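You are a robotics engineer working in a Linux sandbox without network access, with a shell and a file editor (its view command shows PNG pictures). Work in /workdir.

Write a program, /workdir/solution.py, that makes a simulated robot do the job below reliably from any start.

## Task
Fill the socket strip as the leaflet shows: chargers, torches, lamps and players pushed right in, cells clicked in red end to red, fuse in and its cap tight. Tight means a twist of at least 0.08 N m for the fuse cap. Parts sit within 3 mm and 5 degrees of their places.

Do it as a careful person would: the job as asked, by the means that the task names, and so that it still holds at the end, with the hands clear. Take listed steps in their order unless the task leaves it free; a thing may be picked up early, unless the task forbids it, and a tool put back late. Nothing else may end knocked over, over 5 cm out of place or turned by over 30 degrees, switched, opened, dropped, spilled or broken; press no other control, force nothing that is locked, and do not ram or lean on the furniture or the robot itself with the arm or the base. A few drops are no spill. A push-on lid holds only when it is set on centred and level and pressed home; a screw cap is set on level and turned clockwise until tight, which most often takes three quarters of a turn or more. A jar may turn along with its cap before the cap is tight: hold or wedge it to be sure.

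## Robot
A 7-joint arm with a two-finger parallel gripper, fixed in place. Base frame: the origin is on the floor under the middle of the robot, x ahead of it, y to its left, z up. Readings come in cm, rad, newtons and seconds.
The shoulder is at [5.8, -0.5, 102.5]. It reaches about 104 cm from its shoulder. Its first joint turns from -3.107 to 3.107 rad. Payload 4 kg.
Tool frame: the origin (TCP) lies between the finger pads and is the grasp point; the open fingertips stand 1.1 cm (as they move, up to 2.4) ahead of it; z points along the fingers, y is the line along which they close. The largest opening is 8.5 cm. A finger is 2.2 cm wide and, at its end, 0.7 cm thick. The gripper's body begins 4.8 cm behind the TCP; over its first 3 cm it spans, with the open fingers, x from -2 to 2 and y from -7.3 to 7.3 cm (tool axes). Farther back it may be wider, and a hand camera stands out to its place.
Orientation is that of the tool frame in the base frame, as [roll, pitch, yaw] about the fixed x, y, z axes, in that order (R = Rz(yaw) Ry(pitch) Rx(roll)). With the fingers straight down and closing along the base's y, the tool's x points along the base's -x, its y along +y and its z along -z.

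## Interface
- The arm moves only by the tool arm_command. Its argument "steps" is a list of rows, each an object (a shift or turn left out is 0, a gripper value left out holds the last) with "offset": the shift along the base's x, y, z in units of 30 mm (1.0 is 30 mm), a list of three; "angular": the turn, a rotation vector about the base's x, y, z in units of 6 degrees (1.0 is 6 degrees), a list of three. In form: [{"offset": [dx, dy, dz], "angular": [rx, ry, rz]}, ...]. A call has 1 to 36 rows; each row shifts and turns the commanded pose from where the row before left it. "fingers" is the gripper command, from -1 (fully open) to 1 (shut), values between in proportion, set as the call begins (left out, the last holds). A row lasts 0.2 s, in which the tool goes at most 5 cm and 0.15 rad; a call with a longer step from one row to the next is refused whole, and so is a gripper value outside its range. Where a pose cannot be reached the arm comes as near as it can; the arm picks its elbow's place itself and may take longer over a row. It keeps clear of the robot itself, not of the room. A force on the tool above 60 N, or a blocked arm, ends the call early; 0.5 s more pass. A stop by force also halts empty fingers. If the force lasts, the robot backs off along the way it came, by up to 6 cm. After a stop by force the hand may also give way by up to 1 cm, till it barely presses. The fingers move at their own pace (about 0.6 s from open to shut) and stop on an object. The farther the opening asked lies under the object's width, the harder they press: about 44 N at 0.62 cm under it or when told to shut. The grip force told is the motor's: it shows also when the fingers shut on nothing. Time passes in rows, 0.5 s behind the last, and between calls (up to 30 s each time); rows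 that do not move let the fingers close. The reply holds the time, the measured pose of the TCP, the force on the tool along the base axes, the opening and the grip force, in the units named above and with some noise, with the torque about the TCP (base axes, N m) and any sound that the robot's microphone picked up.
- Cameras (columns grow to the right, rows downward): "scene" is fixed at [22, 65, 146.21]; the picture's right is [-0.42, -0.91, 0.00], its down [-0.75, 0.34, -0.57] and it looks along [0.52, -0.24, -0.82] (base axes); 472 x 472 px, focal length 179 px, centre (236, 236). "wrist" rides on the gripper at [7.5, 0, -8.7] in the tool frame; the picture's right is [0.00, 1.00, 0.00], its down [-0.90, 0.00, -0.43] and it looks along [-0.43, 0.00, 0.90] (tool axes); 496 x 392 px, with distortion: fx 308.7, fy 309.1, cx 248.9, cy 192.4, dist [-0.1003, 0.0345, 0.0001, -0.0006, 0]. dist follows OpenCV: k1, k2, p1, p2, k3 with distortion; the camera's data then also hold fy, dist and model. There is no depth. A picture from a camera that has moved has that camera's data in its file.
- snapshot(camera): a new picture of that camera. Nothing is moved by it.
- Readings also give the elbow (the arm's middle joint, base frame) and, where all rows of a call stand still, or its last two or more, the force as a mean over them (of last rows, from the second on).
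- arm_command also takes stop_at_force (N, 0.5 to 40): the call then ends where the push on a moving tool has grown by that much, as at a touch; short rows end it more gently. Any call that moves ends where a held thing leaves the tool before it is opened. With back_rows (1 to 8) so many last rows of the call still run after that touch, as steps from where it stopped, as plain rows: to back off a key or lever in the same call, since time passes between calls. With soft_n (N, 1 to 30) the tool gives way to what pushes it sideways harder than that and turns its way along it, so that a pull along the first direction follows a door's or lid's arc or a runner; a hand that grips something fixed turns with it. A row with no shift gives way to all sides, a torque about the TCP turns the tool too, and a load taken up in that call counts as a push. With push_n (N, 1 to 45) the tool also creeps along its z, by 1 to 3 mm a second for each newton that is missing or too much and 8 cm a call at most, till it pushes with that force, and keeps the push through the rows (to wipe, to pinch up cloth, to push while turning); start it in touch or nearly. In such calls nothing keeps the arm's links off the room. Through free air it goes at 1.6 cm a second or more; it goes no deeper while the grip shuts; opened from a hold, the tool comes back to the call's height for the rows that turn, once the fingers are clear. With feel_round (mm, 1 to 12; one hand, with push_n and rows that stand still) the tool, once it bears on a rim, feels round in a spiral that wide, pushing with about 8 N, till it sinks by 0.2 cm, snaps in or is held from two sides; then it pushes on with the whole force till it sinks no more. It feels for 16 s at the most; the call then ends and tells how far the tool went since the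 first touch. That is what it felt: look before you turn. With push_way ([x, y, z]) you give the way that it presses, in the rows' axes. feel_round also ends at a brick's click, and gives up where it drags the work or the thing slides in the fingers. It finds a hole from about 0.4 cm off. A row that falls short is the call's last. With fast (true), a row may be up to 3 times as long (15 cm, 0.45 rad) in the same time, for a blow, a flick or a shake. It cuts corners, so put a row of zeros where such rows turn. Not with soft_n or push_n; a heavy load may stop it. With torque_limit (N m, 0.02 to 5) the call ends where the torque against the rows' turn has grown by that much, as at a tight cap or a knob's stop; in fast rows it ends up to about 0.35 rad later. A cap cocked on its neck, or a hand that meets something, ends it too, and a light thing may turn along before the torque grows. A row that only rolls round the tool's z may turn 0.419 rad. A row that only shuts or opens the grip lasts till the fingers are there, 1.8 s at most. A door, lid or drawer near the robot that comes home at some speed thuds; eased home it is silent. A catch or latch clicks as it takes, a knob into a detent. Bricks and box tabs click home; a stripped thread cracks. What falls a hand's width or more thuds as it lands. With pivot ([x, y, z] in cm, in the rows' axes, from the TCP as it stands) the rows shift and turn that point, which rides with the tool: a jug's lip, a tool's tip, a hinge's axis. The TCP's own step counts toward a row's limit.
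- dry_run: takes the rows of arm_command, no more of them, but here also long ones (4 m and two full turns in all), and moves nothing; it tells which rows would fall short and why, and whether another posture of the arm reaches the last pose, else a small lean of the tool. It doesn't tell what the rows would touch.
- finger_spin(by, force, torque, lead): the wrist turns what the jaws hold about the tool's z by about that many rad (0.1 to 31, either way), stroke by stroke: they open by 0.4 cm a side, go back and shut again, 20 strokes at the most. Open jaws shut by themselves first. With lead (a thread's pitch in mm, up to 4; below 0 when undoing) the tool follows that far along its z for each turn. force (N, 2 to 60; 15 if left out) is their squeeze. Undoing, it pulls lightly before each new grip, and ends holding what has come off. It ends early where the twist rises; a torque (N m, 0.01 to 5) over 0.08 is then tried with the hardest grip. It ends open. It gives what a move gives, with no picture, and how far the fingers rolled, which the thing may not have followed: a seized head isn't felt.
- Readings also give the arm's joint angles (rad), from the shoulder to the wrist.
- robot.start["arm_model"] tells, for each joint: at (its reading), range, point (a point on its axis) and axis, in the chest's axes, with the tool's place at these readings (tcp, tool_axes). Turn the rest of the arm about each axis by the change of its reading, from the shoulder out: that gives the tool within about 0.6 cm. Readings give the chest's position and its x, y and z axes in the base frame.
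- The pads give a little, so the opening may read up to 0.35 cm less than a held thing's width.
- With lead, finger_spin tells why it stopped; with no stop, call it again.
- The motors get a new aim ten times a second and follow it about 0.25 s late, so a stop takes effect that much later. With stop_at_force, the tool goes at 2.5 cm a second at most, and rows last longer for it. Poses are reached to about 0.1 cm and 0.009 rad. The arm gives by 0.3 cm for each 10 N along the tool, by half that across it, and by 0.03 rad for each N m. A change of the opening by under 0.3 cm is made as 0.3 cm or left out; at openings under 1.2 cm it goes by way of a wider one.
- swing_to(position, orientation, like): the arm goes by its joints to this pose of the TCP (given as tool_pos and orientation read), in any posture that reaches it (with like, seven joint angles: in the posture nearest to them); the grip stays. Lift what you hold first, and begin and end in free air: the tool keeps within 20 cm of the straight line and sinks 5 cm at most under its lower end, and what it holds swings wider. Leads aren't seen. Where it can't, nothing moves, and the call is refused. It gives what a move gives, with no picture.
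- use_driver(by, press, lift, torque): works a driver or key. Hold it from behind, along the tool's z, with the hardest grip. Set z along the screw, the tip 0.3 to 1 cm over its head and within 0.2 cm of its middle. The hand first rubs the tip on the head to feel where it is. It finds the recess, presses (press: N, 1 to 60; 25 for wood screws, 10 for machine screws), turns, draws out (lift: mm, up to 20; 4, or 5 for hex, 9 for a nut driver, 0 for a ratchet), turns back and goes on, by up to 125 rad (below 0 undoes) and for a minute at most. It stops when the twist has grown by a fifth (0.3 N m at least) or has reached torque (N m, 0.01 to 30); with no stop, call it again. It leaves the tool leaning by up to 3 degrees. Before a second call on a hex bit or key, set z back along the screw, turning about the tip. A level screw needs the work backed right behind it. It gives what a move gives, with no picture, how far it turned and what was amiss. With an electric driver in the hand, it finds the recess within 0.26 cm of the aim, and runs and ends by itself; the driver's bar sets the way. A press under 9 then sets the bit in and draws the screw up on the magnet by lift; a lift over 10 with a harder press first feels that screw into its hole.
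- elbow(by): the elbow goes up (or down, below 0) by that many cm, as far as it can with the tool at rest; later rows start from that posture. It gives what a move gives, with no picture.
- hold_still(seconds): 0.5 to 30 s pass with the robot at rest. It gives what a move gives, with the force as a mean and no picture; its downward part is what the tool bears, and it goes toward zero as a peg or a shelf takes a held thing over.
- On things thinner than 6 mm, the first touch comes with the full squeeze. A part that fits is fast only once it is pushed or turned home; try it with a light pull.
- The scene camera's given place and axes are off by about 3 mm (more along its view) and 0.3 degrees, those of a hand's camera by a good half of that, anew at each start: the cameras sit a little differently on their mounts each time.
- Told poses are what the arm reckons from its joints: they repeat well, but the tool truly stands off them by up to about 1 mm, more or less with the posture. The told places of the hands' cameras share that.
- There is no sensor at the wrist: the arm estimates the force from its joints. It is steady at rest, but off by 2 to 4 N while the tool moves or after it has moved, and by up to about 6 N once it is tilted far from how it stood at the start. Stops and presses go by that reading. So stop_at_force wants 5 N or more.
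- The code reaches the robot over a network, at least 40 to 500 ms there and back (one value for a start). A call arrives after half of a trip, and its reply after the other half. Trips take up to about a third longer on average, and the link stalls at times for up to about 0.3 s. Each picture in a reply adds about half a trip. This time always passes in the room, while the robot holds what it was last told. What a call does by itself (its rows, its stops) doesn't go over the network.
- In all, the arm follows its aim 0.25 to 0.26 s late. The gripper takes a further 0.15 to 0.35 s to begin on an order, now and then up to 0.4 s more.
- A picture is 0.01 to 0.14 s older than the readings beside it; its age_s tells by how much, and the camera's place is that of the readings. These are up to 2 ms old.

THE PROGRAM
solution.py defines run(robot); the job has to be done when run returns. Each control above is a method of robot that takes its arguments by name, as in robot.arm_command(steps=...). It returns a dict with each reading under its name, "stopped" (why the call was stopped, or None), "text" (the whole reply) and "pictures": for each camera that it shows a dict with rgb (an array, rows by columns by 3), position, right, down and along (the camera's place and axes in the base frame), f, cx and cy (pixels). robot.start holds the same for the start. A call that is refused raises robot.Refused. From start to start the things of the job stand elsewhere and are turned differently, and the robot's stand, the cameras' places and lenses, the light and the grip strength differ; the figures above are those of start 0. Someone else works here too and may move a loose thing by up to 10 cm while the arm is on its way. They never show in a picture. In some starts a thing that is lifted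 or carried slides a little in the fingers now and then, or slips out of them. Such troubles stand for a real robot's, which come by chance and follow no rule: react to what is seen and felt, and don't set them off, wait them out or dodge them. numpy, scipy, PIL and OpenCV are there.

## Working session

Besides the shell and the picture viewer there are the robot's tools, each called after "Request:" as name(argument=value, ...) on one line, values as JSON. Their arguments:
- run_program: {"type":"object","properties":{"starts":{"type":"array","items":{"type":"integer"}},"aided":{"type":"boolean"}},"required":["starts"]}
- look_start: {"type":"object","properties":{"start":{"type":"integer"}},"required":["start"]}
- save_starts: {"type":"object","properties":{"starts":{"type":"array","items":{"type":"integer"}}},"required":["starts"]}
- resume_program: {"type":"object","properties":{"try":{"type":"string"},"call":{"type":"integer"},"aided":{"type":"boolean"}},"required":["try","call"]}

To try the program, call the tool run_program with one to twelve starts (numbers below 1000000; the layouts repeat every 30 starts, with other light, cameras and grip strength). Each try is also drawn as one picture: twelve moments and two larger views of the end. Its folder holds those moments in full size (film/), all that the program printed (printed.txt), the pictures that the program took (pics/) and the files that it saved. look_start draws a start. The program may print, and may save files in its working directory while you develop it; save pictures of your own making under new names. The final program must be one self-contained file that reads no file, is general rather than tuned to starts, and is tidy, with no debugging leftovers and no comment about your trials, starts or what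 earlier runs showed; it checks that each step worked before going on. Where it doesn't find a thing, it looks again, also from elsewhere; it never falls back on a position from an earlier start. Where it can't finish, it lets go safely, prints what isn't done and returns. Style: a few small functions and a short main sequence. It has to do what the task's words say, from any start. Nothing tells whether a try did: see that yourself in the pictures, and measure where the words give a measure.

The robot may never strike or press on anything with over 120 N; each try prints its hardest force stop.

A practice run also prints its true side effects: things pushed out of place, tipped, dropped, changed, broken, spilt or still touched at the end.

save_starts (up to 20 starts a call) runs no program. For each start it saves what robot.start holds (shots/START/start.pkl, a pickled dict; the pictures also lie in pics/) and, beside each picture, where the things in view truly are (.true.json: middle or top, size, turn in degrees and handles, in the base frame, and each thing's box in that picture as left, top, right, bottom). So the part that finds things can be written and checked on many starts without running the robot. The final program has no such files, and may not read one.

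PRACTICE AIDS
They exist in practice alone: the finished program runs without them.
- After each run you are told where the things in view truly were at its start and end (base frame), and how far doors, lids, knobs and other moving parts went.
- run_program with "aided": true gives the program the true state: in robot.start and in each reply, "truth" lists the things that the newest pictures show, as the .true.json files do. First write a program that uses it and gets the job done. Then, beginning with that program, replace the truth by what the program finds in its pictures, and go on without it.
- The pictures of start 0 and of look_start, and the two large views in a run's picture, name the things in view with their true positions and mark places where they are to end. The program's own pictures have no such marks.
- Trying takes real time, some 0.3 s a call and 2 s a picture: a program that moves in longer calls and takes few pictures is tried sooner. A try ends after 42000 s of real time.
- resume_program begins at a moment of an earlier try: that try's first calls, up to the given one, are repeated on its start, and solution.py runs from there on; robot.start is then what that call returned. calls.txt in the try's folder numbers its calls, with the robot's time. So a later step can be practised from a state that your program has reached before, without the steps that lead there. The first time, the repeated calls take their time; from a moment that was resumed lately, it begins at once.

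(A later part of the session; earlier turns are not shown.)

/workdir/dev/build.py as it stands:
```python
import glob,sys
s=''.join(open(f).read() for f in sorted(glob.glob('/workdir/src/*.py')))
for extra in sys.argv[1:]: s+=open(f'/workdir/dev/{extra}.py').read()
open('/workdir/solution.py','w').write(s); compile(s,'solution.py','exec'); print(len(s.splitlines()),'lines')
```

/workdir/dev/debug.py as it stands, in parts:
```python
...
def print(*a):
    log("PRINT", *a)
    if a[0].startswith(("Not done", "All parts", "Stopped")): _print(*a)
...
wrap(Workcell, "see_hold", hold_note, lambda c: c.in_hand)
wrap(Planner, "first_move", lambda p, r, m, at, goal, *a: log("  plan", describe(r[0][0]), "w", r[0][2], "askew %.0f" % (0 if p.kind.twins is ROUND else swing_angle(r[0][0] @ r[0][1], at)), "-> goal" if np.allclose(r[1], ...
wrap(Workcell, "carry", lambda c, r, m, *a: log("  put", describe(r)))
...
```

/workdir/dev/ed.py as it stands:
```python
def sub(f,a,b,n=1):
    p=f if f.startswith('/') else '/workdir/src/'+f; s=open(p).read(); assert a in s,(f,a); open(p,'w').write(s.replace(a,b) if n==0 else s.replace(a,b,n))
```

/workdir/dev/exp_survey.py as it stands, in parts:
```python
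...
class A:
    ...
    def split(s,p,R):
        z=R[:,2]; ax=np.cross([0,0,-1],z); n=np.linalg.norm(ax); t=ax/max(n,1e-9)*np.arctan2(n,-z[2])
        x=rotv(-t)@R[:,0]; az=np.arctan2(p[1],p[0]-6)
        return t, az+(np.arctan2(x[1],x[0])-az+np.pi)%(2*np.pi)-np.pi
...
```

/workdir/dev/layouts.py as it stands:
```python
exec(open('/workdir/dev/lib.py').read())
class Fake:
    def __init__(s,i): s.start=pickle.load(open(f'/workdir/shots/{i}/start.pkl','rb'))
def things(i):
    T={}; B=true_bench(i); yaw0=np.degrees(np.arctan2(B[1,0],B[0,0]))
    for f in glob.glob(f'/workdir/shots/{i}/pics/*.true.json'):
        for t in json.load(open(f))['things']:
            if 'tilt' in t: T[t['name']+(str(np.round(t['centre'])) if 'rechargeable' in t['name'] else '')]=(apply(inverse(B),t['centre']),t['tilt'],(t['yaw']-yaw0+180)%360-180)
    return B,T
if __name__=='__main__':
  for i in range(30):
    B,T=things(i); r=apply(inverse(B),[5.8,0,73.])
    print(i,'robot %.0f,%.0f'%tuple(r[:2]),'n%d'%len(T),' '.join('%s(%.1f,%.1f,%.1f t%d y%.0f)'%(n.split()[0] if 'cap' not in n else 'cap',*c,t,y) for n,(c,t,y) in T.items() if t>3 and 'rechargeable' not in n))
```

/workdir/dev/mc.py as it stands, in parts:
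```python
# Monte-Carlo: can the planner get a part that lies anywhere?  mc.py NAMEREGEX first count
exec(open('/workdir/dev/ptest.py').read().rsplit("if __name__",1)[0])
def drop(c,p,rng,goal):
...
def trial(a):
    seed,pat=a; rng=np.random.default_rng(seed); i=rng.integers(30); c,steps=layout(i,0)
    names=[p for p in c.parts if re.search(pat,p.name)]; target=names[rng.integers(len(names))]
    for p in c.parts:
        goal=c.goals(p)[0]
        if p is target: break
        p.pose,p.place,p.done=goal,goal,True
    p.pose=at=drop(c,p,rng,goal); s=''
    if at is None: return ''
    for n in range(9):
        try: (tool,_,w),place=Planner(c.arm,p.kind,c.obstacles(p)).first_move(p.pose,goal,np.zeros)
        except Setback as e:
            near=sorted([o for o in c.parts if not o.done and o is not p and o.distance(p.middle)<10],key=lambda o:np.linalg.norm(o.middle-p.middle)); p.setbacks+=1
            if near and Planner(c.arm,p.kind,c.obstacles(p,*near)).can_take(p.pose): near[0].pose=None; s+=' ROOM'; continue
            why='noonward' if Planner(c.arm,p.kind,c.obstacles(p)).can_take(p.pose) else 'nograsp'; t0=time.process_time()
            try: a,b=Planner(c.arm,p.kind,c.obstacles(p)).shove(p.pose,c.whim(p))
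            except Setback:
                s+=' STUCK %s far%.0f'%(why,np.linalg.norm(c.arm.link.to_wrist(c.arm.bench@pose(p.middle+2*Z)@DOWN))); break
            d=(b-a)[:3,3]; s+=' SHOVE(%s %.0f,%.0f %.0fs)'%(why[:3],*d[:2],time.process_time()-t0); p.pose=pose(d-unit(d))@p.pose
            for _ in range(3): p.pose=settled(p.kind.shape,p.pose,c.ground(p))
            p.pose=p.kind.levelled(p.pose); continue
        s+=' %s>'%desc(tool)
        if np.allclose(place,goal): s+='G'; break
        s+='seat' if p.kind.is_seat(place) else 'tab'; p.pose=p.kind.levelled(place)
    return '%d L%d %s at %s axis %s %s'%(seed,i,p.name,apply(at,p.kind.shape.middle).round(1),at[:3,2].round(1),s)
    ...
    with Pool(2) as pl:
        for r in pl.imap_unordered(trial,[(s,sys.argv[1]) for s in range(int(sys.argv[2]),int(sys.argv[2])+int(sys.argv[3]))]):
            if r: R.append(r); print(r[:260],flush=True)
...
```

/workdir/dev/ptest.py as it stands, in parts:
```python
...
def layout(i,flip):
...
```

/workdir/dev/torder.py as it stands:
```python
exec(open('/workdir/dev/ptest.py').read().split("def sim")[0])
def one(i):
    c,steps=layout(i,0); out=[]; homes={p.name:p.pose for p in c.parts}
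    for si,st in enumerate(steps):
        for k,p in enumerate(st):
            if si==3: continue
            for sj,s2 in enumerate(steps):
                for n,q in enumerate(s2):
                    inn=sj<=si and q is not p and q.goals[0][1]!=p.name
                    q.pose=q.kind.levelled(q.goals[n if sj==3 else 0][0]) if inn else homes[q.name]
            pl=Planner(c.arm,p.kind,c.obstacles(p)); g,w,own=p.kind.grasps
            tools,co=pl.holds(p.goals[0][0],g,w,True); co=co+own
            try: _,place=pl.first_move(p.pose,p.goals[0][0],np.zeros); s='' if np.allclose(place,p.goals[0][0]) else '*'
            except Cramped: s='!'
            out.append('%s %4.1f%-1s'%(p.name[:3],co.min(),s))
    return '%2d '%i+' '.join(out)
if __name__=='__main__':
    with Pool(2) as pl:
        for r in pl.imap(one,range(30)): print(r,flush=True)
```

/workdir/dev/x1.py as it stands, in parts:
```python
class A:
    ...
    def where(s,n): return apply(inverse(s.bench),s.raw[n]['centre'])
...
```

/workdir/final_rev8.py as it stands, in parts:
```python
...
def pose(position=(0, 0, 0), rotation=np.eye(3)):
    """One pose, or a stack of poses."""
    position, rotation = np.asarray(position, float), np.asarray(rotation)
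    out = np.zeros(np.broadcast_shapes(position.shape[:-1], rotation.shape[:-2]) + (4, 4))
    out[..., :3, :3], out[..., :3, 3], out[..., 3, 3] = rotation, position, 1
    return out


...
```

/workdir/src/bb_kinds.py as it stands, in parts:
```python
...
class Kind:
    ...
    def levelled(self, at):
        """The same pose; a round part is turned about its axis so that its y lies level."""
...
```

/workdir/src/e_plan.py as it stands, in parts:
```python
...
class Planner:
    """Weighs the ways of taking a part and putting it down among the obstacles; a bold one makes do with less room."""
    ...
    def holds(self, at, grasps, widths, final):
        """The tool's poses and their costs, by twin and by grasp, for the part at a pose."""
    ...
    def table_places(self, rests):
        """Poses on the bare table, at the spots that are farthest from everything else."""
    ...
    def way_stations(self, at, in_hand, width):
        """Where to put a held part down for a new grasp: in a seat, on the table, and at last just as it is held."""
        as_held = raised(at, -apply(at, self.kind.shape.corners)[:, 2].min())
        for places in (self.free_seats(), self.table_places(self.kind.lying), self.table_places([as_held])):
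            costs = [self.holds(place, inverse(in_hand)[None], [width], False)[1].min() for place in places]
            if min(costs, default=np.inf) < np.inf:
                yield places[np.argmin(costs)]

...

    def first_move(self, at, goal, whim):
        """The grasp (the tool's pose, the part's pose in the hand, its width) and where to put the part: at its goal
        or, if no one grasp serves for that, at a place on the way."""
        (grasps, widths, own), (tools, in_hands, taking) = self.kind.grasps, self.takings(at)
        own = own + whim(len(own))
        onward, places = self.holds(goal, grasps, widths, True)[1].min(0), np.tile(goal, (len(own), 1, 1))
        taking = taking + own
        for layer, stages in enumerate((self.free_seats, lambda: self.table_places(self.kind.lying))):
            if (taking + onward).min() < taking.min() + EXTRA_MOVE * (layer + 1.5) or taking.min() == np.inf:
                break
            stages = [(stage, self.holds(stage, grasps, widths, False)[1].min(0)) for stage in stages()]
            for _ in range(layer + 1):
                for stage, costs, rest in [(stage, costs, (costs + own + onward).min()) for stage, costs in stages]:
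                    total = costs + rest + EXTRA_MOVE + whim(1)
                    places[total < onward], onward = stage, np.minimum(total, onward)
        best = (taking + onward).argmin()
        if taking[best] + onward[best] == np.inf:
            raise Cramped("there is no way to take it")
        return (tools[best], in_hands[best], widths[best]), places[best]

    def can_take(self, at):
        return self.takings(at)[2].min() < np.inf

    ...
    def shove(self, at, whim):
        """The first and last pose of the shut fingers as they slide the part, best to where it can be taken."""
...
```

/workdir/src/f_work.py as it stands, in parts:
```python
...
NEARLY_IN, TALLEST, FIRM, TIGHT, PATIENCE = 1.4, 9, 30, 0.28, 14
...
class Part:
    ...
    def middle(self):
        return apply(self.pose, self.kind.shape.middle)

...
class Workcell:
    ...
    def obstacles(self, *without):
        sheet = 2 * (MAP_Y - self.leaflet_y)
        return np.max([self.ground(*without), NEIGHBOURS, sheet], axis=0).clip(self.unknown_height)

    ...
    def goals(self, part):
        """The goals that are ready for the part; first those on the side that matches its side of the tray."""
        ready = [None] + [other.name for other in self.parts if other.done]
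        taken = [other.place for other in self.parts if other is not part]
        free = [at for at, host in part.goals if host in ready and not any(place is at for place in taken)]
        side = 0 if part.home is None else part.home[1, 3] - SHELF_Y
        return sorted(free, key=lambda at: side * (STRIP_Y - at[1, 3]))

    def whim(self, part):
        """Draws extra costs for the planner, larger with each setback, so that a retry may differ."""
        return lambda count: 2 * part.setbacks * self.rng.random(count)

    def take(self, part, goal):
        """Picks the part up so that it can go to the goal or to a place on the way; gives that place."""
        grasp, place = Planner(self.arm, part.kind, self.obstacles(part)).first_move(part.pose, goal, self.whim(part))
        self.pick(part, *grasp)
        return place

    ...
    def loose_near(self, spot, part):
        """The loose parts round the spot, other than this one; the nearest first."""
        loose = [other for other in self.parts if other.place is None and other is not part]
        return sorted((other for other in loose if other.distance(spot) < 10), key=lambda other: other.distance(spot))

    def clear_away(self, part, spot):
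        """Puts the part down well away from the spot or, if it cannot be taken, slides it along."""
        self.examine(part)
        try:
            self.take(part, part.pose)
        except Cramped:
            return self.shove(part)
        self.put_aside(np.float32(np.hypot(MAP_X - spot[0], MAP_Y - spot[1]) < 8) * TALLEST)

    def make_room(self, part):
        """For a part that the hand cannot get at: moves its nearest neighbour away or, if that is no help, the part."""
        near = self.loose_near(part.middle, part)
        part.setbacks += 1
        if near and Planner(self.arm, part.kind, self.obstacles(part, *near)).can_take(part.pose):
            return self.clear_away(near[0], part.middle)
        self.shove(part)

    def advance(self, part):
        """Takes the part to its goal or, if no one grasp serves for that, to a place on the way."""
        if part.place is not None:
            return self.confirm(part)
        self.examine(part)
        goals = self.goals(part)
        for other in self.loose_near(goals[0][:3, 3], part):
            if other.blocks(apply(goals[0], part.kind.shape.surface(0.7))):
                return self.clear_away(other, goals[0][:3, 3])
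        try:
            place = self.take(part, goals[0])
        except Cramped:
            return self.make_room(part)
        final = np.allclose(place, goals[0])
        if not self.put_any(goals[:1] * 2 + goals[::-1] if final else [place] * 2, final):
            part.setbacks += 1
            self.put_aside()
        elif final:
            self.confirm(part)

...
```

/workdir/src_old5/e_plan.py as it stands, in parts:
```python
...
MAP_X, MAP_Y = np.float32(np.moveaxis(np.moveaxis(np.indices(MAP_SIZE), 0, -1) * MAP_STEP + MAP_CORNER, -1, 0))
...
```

```bash
cd /workdir && cat /tmp/mc1.txt | tail -n +129 | grep -v "G$" | cut -c1-170; pkill -f dev/mc.py; python - <<'E'
import sys; sys.path.insert(0,'dev')
from ed import sub
sub('e_plan.py','def first_move(self, at, goal, whim):','def first_move(self, at, goal, final, whim):')
sub('e_plan.py','self.holds(goal, grasps, widths, True)[1].min(0), np.tile','self.holds(goal, grasps, widths, final)[1].min(0), np.tile')
sub('f_work.py','''    def take(self, part, goal):
        """Picks the part up so that it can go to the goal or to a place on the way; gives that place."""
        grasp, place = Planner(self.arm, part.kind, self.obstacles(part)).first_move(part.pose, goal, self.whim(part))
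''','''    def take(self, part, goal, final):
        """Picks the part up so that it can go to the goal or to a place on the way; gives that place."""
        planner = Planner(self.arm, part.kind, self.obstacles(part))
        grasp, place = planner.first_move(part.pose, goal, final, self.whim(part))
''')
sub('f_work.py','self.take(part, part.pose)','self.take(part, part.pose, False)')
sub('f_work.py','self.take(part, goals[0])','self.take(part, goals[0], True)')
sub('f_work.py','''        """For a part that the hand cannot get at: moves its nearest neighbour away or, if that is no help, the part."""
        near = self.loose_near(part.middle, part)
        part.setbacks += 1
        if near and Planner(self.arm, part.kind, self.obstacles(part, *near)).can_take(part.pose):
            return self.clear_away(near[0], part.middle)
        self.shove(part)
''','''        """For a part that no grasp serves: moves its nearest neighbour away, if they hem it in, or else the part."""
        near = self.loose_near(part.middle, part)
        now, alone = (Planner(self.arm, part.kind, self.obstacles(part, *gone)) for gone in ([], near))
        hemmed_in = alone.can_take(part.pose) and not now.can_take(part.pose)
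        part.setbacks += 1
        self.clear_away(near[0] if hemmed_in else part, part.middle)
''')
for f in ('ptest.py','mc.py','torder.py'):
    s=open('dev/'+f).read().replace(',goal,np.zeros)',',goal,True,np.zeros)').replace('p.goals[0][0],np.zeros)','p.goals[0][0],True,np.zeros)'); open('dev/'+f,'w').write(s)
sub('/workdir/dev/mc.py',"""            if near and Planner(c.arm,p.kind,c.obstacles(p,*near)).can_take(p.pose): near[0].pose=None; s+=' ROOM'; continue
""","""            if near and Planner(c.arm,p.kind,c.obstacles(p,*near)).can_take(p.pose) and not Planner(c.arm,p.kind,c.obstacles(p)).can_take(p.pose): near[0].pose=None; s+=' ROOM'; continue
            try:
                (tool,ih,w),_=Planner(c.arm,p.kind,c.obstacles(p)).first_move(p.pose,p.pose,False,c.whim(p))
                keep=np.float32(np.hypot(MAP_X-p.middle[0],MAP_Y-p.middle[1])<8)*TALLEST
                pl=next(Planner(c.arm,p.kind,np.maximum(c.obstacles(p),keep),True).way_stations(p.pose,ih,w),None)
                if pl is not None: p.pose=p.kind.levelled(pl); s+=' ASIDE(%.0f,%.0f z%.0f)'%(*p.middle[:2],p.pose[2,2]); continue
            except Cramped: pass
""")
sub('/workdir/dev/mc.py',"range(int(sys.argv[2]),int(sys.argv[2])+int(sys.argv[3]))","(eval(sys.argv[2]) if '[' in sys.argv[2] else range(int(sys.argv[2]),int(sys.argv[2])+int(sys.argv[3])))")
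E
sed -i 's/lambda p, r, m, at, goal, \*a: log("  plan"/lambda p, r, m, at, goal, *a: log("  plan"/' dev/debug.py
OMP_NUM_THREADS=1 timeout 500 python dev/mc.py "." "[1005,1010,1058,1046,1066,1072,1081,1124]"
```

```text
1109 L17 cell 1 at [ 1.4 -0.3  2.9] axis [ 0.  0. -1.]  ROOM SHOVE(noo -3,0 1s) SHOVE(noo 3,0 1s) SHOVE(noo 3,0 1s) SHOVE(noo 3,0 1s) SHOVE(noo 3,0 1s) SHOVE(noo -3,0 1s)
1129 L25 cell 2 at [3.2 4.7 2.4] axis [0. 0. 1.]  SHOVE(noo -3,0 1s) SHOVE(noo -3,0 1s) SHOVE(noo 3,0 1s) SHOVE(noo 3,0 1s) SHOVE(noo 3,0 1s) SHOVE(noo -3,0 1s) SHOVE(noo
1010 L20 fuse cap at [-23.2   5.1   1.1] axis [-0.  0. -1.]  ASIDE(2,-12 z-1) ASIDE(33,0 z-1) ASIDE(2,-12 z-1) ASIDE(33,0 z-1) ASIDE(2,-12 z-1) ASIDE(33,0 z-1) ASIDE(2,-12 z-1) ASIDE(33,0 z-1) ASIDE(2,-12 z-1)
1005 L12 fuse cap at [1.4 3.9 1.3] axis [ 0.  -0.2 -1. ]  SHOVE(noo -3,0 1s) SHOVE(noo 3,0 1s) SHOVE(noo -3,0 1s) SHOVE(noo 3,0 1s) SHOVE(noo 11,0 1s) ASIDE(-32,7 z-1) ASIDE(35,-13 z-1) ASIDE(-33,0 z-1) ASIDE(35,-13 z-1)
1058 L29 fuse at [-19.9   2.6   1.7] axis [ 0. -0. -1.]  ROOM ASIDE(34,-1 z-1) ASIDE(2,-12 z-1) ASIDE(34,-1 z-1) ASIDE(-33,0 z-1) ASIDE(2,-12 z-1) ASIDE(34,-1 z-1) ASIDE(2,-12 z-1) ASIDE(34,-1 z-1)
1066 L28 cell 1 at [-4.   5.   2.4] axis [ 0. -0. -1.]  ASIDE(-33,0 z-1) l50/s0>seat l0/s0>G
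1072 L23 cell 2 at [-5.1  5.2  2.4] axis [0. 0. 1.]  ASIDE(-32,7 z1) l50/s0>seat l0/s0>G
1081 L17 cell 1 at [-10.9  13.8   2.4] axis [-0. -0. -1.]  SHOVE(nog 3,0 3s) SHOVE(nog 7,0 3s) SHOVE(nog 23,0 3s) ASIDE(-33,0 z-1) l50/s0>seat l0/s0>G
1124 L26 teal charger at [33.9 15.1  3.1] axis [ 0. -0. -1.]  ASIDE(-32,7 z-1) l30/s0>tab l0/s0>tab l50/s0>seat l0/s0>G
1046 L0 fuse cap at [27.  -9.1  1.8] axis [ 0.  0. -1.]  ASIDE(2,-12 z-1) ASIDE(35,-13 z-1) ASIDE(2,-12 z-1) ASIDE(35,-13 z-1) ASIDE(2,-12 z-1) ASIDE(35,-13 z-1) ASIDE(2,-12 z-1) ASIDE(35,-13 z-1) ASIDE(2,-12 z-1)
8 trials; failed 4 room 1 shoved 2 moves [0 0 3 0 1]
```

```bash
cd /workdir && cat > dev/tcap.py <<'E'
exec(open('/workdir/dev/ptest.py').read().split("def sim")[0])
for i in eval(sys.argv[1]):
    c,steps=layout(i,0); p=steps[1][0]; k=p.kind; f=steps[0][0]; f.pose=f.goals[0][0]
    pl=Planner(c.arm,k,c.obstacles(p)); g,w,own=k.grasps
    ang=np.degrees(np.arccos(-g[:,2,2].clip(-1,1))).round()
    def rng_(co): return sorted(set(ang[co<np.inf].astype(int).tolist()))
    print('L',i,'goal',rng_(pl.holds(p.goals[0][0],g,w,True)[1].min(0)))
    for name,rest in (('up',k.lying[0]),('side',k.lying[1]),('over',k.lying[2])):
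        pp=pl.table_places([rest]); co=np.array([pl.holds(a,g,w,False)[1].min(0) for a in pp])
        print('  ',name,len(pp),rng_(co.min(0)), 'best single',max((rng_(x) for x in co),key=len))
E
OMP_NUM_THREADS=1 timeout 500 python dev/tcap.py "[0,20,1,8]"
```

```text
L 0 goal [20]
   up 80 [0, 10, 20, 30, 40, 50] best single [0, 10, 20, 30, 40, 50]
   side 80 [30, 40, 50, 60, 70, 80, 90, 100, 110, 120, 130, 140, 150] best single [50, 60, 70, 80, 90, 100, 120, 130, 140, 150]
   over 80 [130, 140, 150, 160, 170, 180] best single [130, 140, 150, 160, 170, 180]
L 20 goal [20]
   up 80 [0, 10, 20, 30, 40, 50] best single [0, 10, 20, 30, 40, 50]
   side 80 [30, 40, 50, 60, 70, 80, 90, 100, 110, 120, 130, 140, 150] best single [50, 60, 70, 80, 90, 100, 120, 130, 140, 150]
   over 80 [130, 140, 150, 160, 170, 180] best single [130, 140, 150, 160, 170, 180]
L 1 goal [0, 10, 20]
   up 80 [0, 10, 20, 30, 40, 50, 60] best single [0, 10, 20, 30, 40, 50, 60]
   side 80 [30, 40, 50, 60, 70, 80, 90, 100, 110, 120, 130, 140, 150] best single [60, 70, 80, 90, 100, 110, 120, 130, 140]
   over 80 [120, 130, 140, 150, 160, 170, 180] best single [120, 130, 140, 150, 160, 170]
L 8 goal [0, 10, 20]
   up 80 [0, 10, 20, 30, 40, 50, 60] best single [0, 10, 20, 30, 40, 50, 60]
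   side 80 [30, 40, 50, 60, 70, 80, 90, 100, 110, 120, 130, 140, 150] best single [60, 70, 80, 90, 100, 110, 120, 130, 140]
   over 80 [120, 130, 140, 150, 160, 170, 180] best single [120, 130, 140, 150, 160, 170, 180]
```

```bash
cd /workdir && cat > dev/tcap2.py <<'E'
exec(open('/workdir/dev/ptest.py').read().split("def sim")[0])
for i in eval(sys.argv[1]):
    c,steps=layout(i,0); p=steps[1][0]; k=p.kind; f=steps[0][0]; f.pose=f.goals[0][0]
    pl=Planner(c.arm,k,c.obstacles(p)); g,w,own=k.grasps
    ang=np.degrees(np.arccos(-g[:,2,2].clip(-1,1))).round()*np.where(g[:,2,0]>-1e-6,1,-1)
    def rng_(co): return sorted(set(ang[co<np.inf].astype(int).tolist()))
    G=pl.holds(p.goals[0][0],g,w,True)[1].min(0); print('L',i,'goal',rng_(G))
    C={}
    for name,rest in (('up',k.lying[0]),('side',k.lying[1]),('over',k.lying[2])):
        pp=pl.table_places([rest]); C[name]=co=np.array([pl.holds(a,g,w,False)[1].min(0) for a in pp])<np.inf
        print('  ',name,rng_(np.where(co.any(0),0,np.inf)))
    S=G<np.inf
    for n in range(4):
        print('   step',n,{nm:int((co&S).any(1).sum()) for nm,co in C.items()})
        S=S|np.any([row for co in C.values() for row in co if (row&S).any()],0); print('      ',rng_(np.where(S,0,np.inf)))
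E
OMP_NUM_THREADS=1 timeout 500 python dev/tcap2.py "[0,20,8]"
```

```text
L 0 goal [20]
   up [-50, -40, -30, -20, -10, 0, 10, 20, 30, 40, 50]
   side [-140, -130, -120, -110, -100, -90, -80, -70, -60, -50, -40, -30, 40, 50, 60, 70, 80, 90, 100, 110, 120, 130, 140, 150]
   over [-170, -160, -150, -140, -130, 140, 150, 160, 170, 180]
   step 0 {'up': 72, 'side': 0, 'over': 0}
       [-50, -40, -30, -20, -10, 0, 10, 20, 30, 40, 50]
   step 1 {'up': 80, 'side': 11, 'over': 0}
       [-120, -110, -100, -90, -80, -70, -60, -50, -40, -30, -20, -10, 0, 10, 20, 30, 40, 50, 60, 70, 80, 90, 100, 110, 120, 130]
   step 2 {'up': 80, 'side': 78, 'over': 0}
       [-140, -130, -120, -110, -100, -90, -80, -70, -60, -50, -40, -30, -20, -10, 0, 10, 20, 30, 40, 50, 60, 70, 80, 90, 100, 110, 120, 130, 140, 150]
   step 3 {'up': 80, 'side': 78, 'over': 56}
       [-170, -160, -150, -140, -130, -120, -110, -100, -90, -80, -70, -60, -50, -40, -30, -20, -10, 0, 10, 20, 30, 40, 50, 60, 70, 80, 90, 100, 110, 120, 130, 140, 150, 160, 170, 180]
L 20 goal [20]
   up [-50, -40, -30, -20, -10, 0, 10, 20, 30, 40, 50]
   side [-140, -130, -120, -110, -100, -90, -80, -70, -60, -50, -40, -30, 40, 50, 60, 70, 80, 90, 100, 110, 120, 130, 140, 150]
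   over [-170, -160, -150, -140, -130, 140, 150, 160, 170, 180]
   step 0 {'up': 80, 'side': 0, 'over': 0}
       [-50, -40, -30, -20, -10, 0, 10, 20, 30, 40, 50]
   step 1 {'up': 80, 'side': 12, 'over': 0}
       [-130, -120, -110, -100, -90, -80, -70, -60, -50, -40, -30, -20, -10, 0, 10, 20, 30, 40, 50, 60, 70, 80, 90, 100, 110, 120, 130]
   step 2 {'up': 80, 'side': 78, 'over': 0}
       [-140, -130, -120, -110, -100, -90, -80, -70, -60, -50, -40, -30, -20, -10, 0, 10, 20, 30, 40, 50, 60, 70, 80, 90, 100, 110, 120, 130, 140, 150]
   step 3 {'up': 80, 'side': 78, 'over': 48}
       [-170, -160, -150, -140, -130, -120, -110, -100, -90, -80, -70, -60, -50, -40, -30, -20, -10, 0, 10, 20, 30, 40, 50, 60, 70, 80, 90, 100, 110, 120, 130, 140, 150, 160, 170, 180]
L 8 goal [-20, -10, 0, 10, 20]
   up [-50, -40, -30, -20, -10, 0, 10, 20, 30, 40, 50, 60]
   side [-140, -130, -120, -110, -100, -90, -80, -70, -60, -50, -40, -30, 40, 50, 60, 70, 80, 90, 100, 110, 120, 130, 140, 150]
   over [-170, -160, -150, -140, -130, -120, 140, 150, 160, 170, 180]
   step 0 {'up': 80, 'side': 0, 'over': 0}
       [-50, -40, -30, -20, -10, 0, 10, 20, 30, 40, 50, 60]
   step 1 {'up': 80, 'side': 22, 'over': 0}
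       [-130, -120, -110, -100, -90, -80, -70, -60, -50, -40, -30, -20, -10, 0, 10, 20, 30, 40, 50, 60, 70, 80, 90, 100, 110, 120, 130, 140]
   step 2 {'up': 80, 'side': 79, 'over': 48}
       [-170, -160, -150, -140, -130, -120, -110, -100, -90, -80, -70, -60, -50, -40, -30, -20, -10, 0, 10, 20, 30, 40, 50, 60, 70, 80, 90, 100, 110, 120, 130, 140, 150, 160, 170, 180]
   step 3 {'up': 80, 'side': 79, 'over': 80}
       [-170, -160, -150, -140, -130, -120, -110, -100, -90, -80, -70, -60, -50, -40, -30, -20, -10, 0, 10, 20, 30, 40, 50, 60, 70, 80, 90, 100, 110, 120, 130, 140, 150, 160, 170, 180]
```

```bash
cd /workdir && python - <<'E'
import sys; sys.path.insert(0,'dev')
from ed import sub
sub('e_plan.py','for _ in range(layer + 1):','for _ in range(2 * layer + 1):')
E
OMP_NUM_THREADS=1 timeout 400 python dev/mc.py "." "[1005,1010,1046,1109,1129,1097]"
```

```text
1010 L20 fuse cap at [-23.2   5.1   1.1] axis [-0.  0. -1.]  ASIDE(2,-12 z-1) l50/s0>tab l0/s0>tab l40/s0>tab l20/s0>G
1046 L0 fuse cap at [27.  -9.1  1.8] axis [ 0.  0. -1.]  l60/s0>tab l0/s0>tab l40/s0>tab l20/s0>G
1109 L17 cell 1 at [ 1.4 -0.3  2.9] axis [ 0.  0. -1.]  ASIDE(-33,0 z-1) l50/s0>seat l0/s0>G
1129 L25 cell 2 at [3.2 4.7 2.4] axis [0. 0. 1.]  ASIDE(32,1 z1) l50/s0>seat l0/s0>G
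1097 L2 cell 1 at [-9.7  8.5  6.4] axis [0. 0. 1.]  SHOVE(nog 0,7 1s) STUCK nograsp far72
1005 L12 fuse cap at [1.4 3.9 1.3] axis [ 0.  -0.2 -1. ]  SHOVE(noo -3,0 1s) SHOVE(noo -7,0 1s) SHOVE(noo 7,0 1s) SHOVE(noo 3,0 1s) SHOVE(noo -3,0 1s) SHOVE(noo 3,0 1s) SHOVE(noo -3,0 1s) SHOVE(noo 3,0 1s) SHOVE(noo 11,0 1s)
6 trials; failed 2 room 0 shoved 2 moves [0 0 2 0 2]
```

```bash
cd /workdir && awk 'length>120' src/*.py; python dev/build.py && cp solution.py final_rev12.py && python dev/build.py debug
```

```text
1810 lines
1916 lines
```

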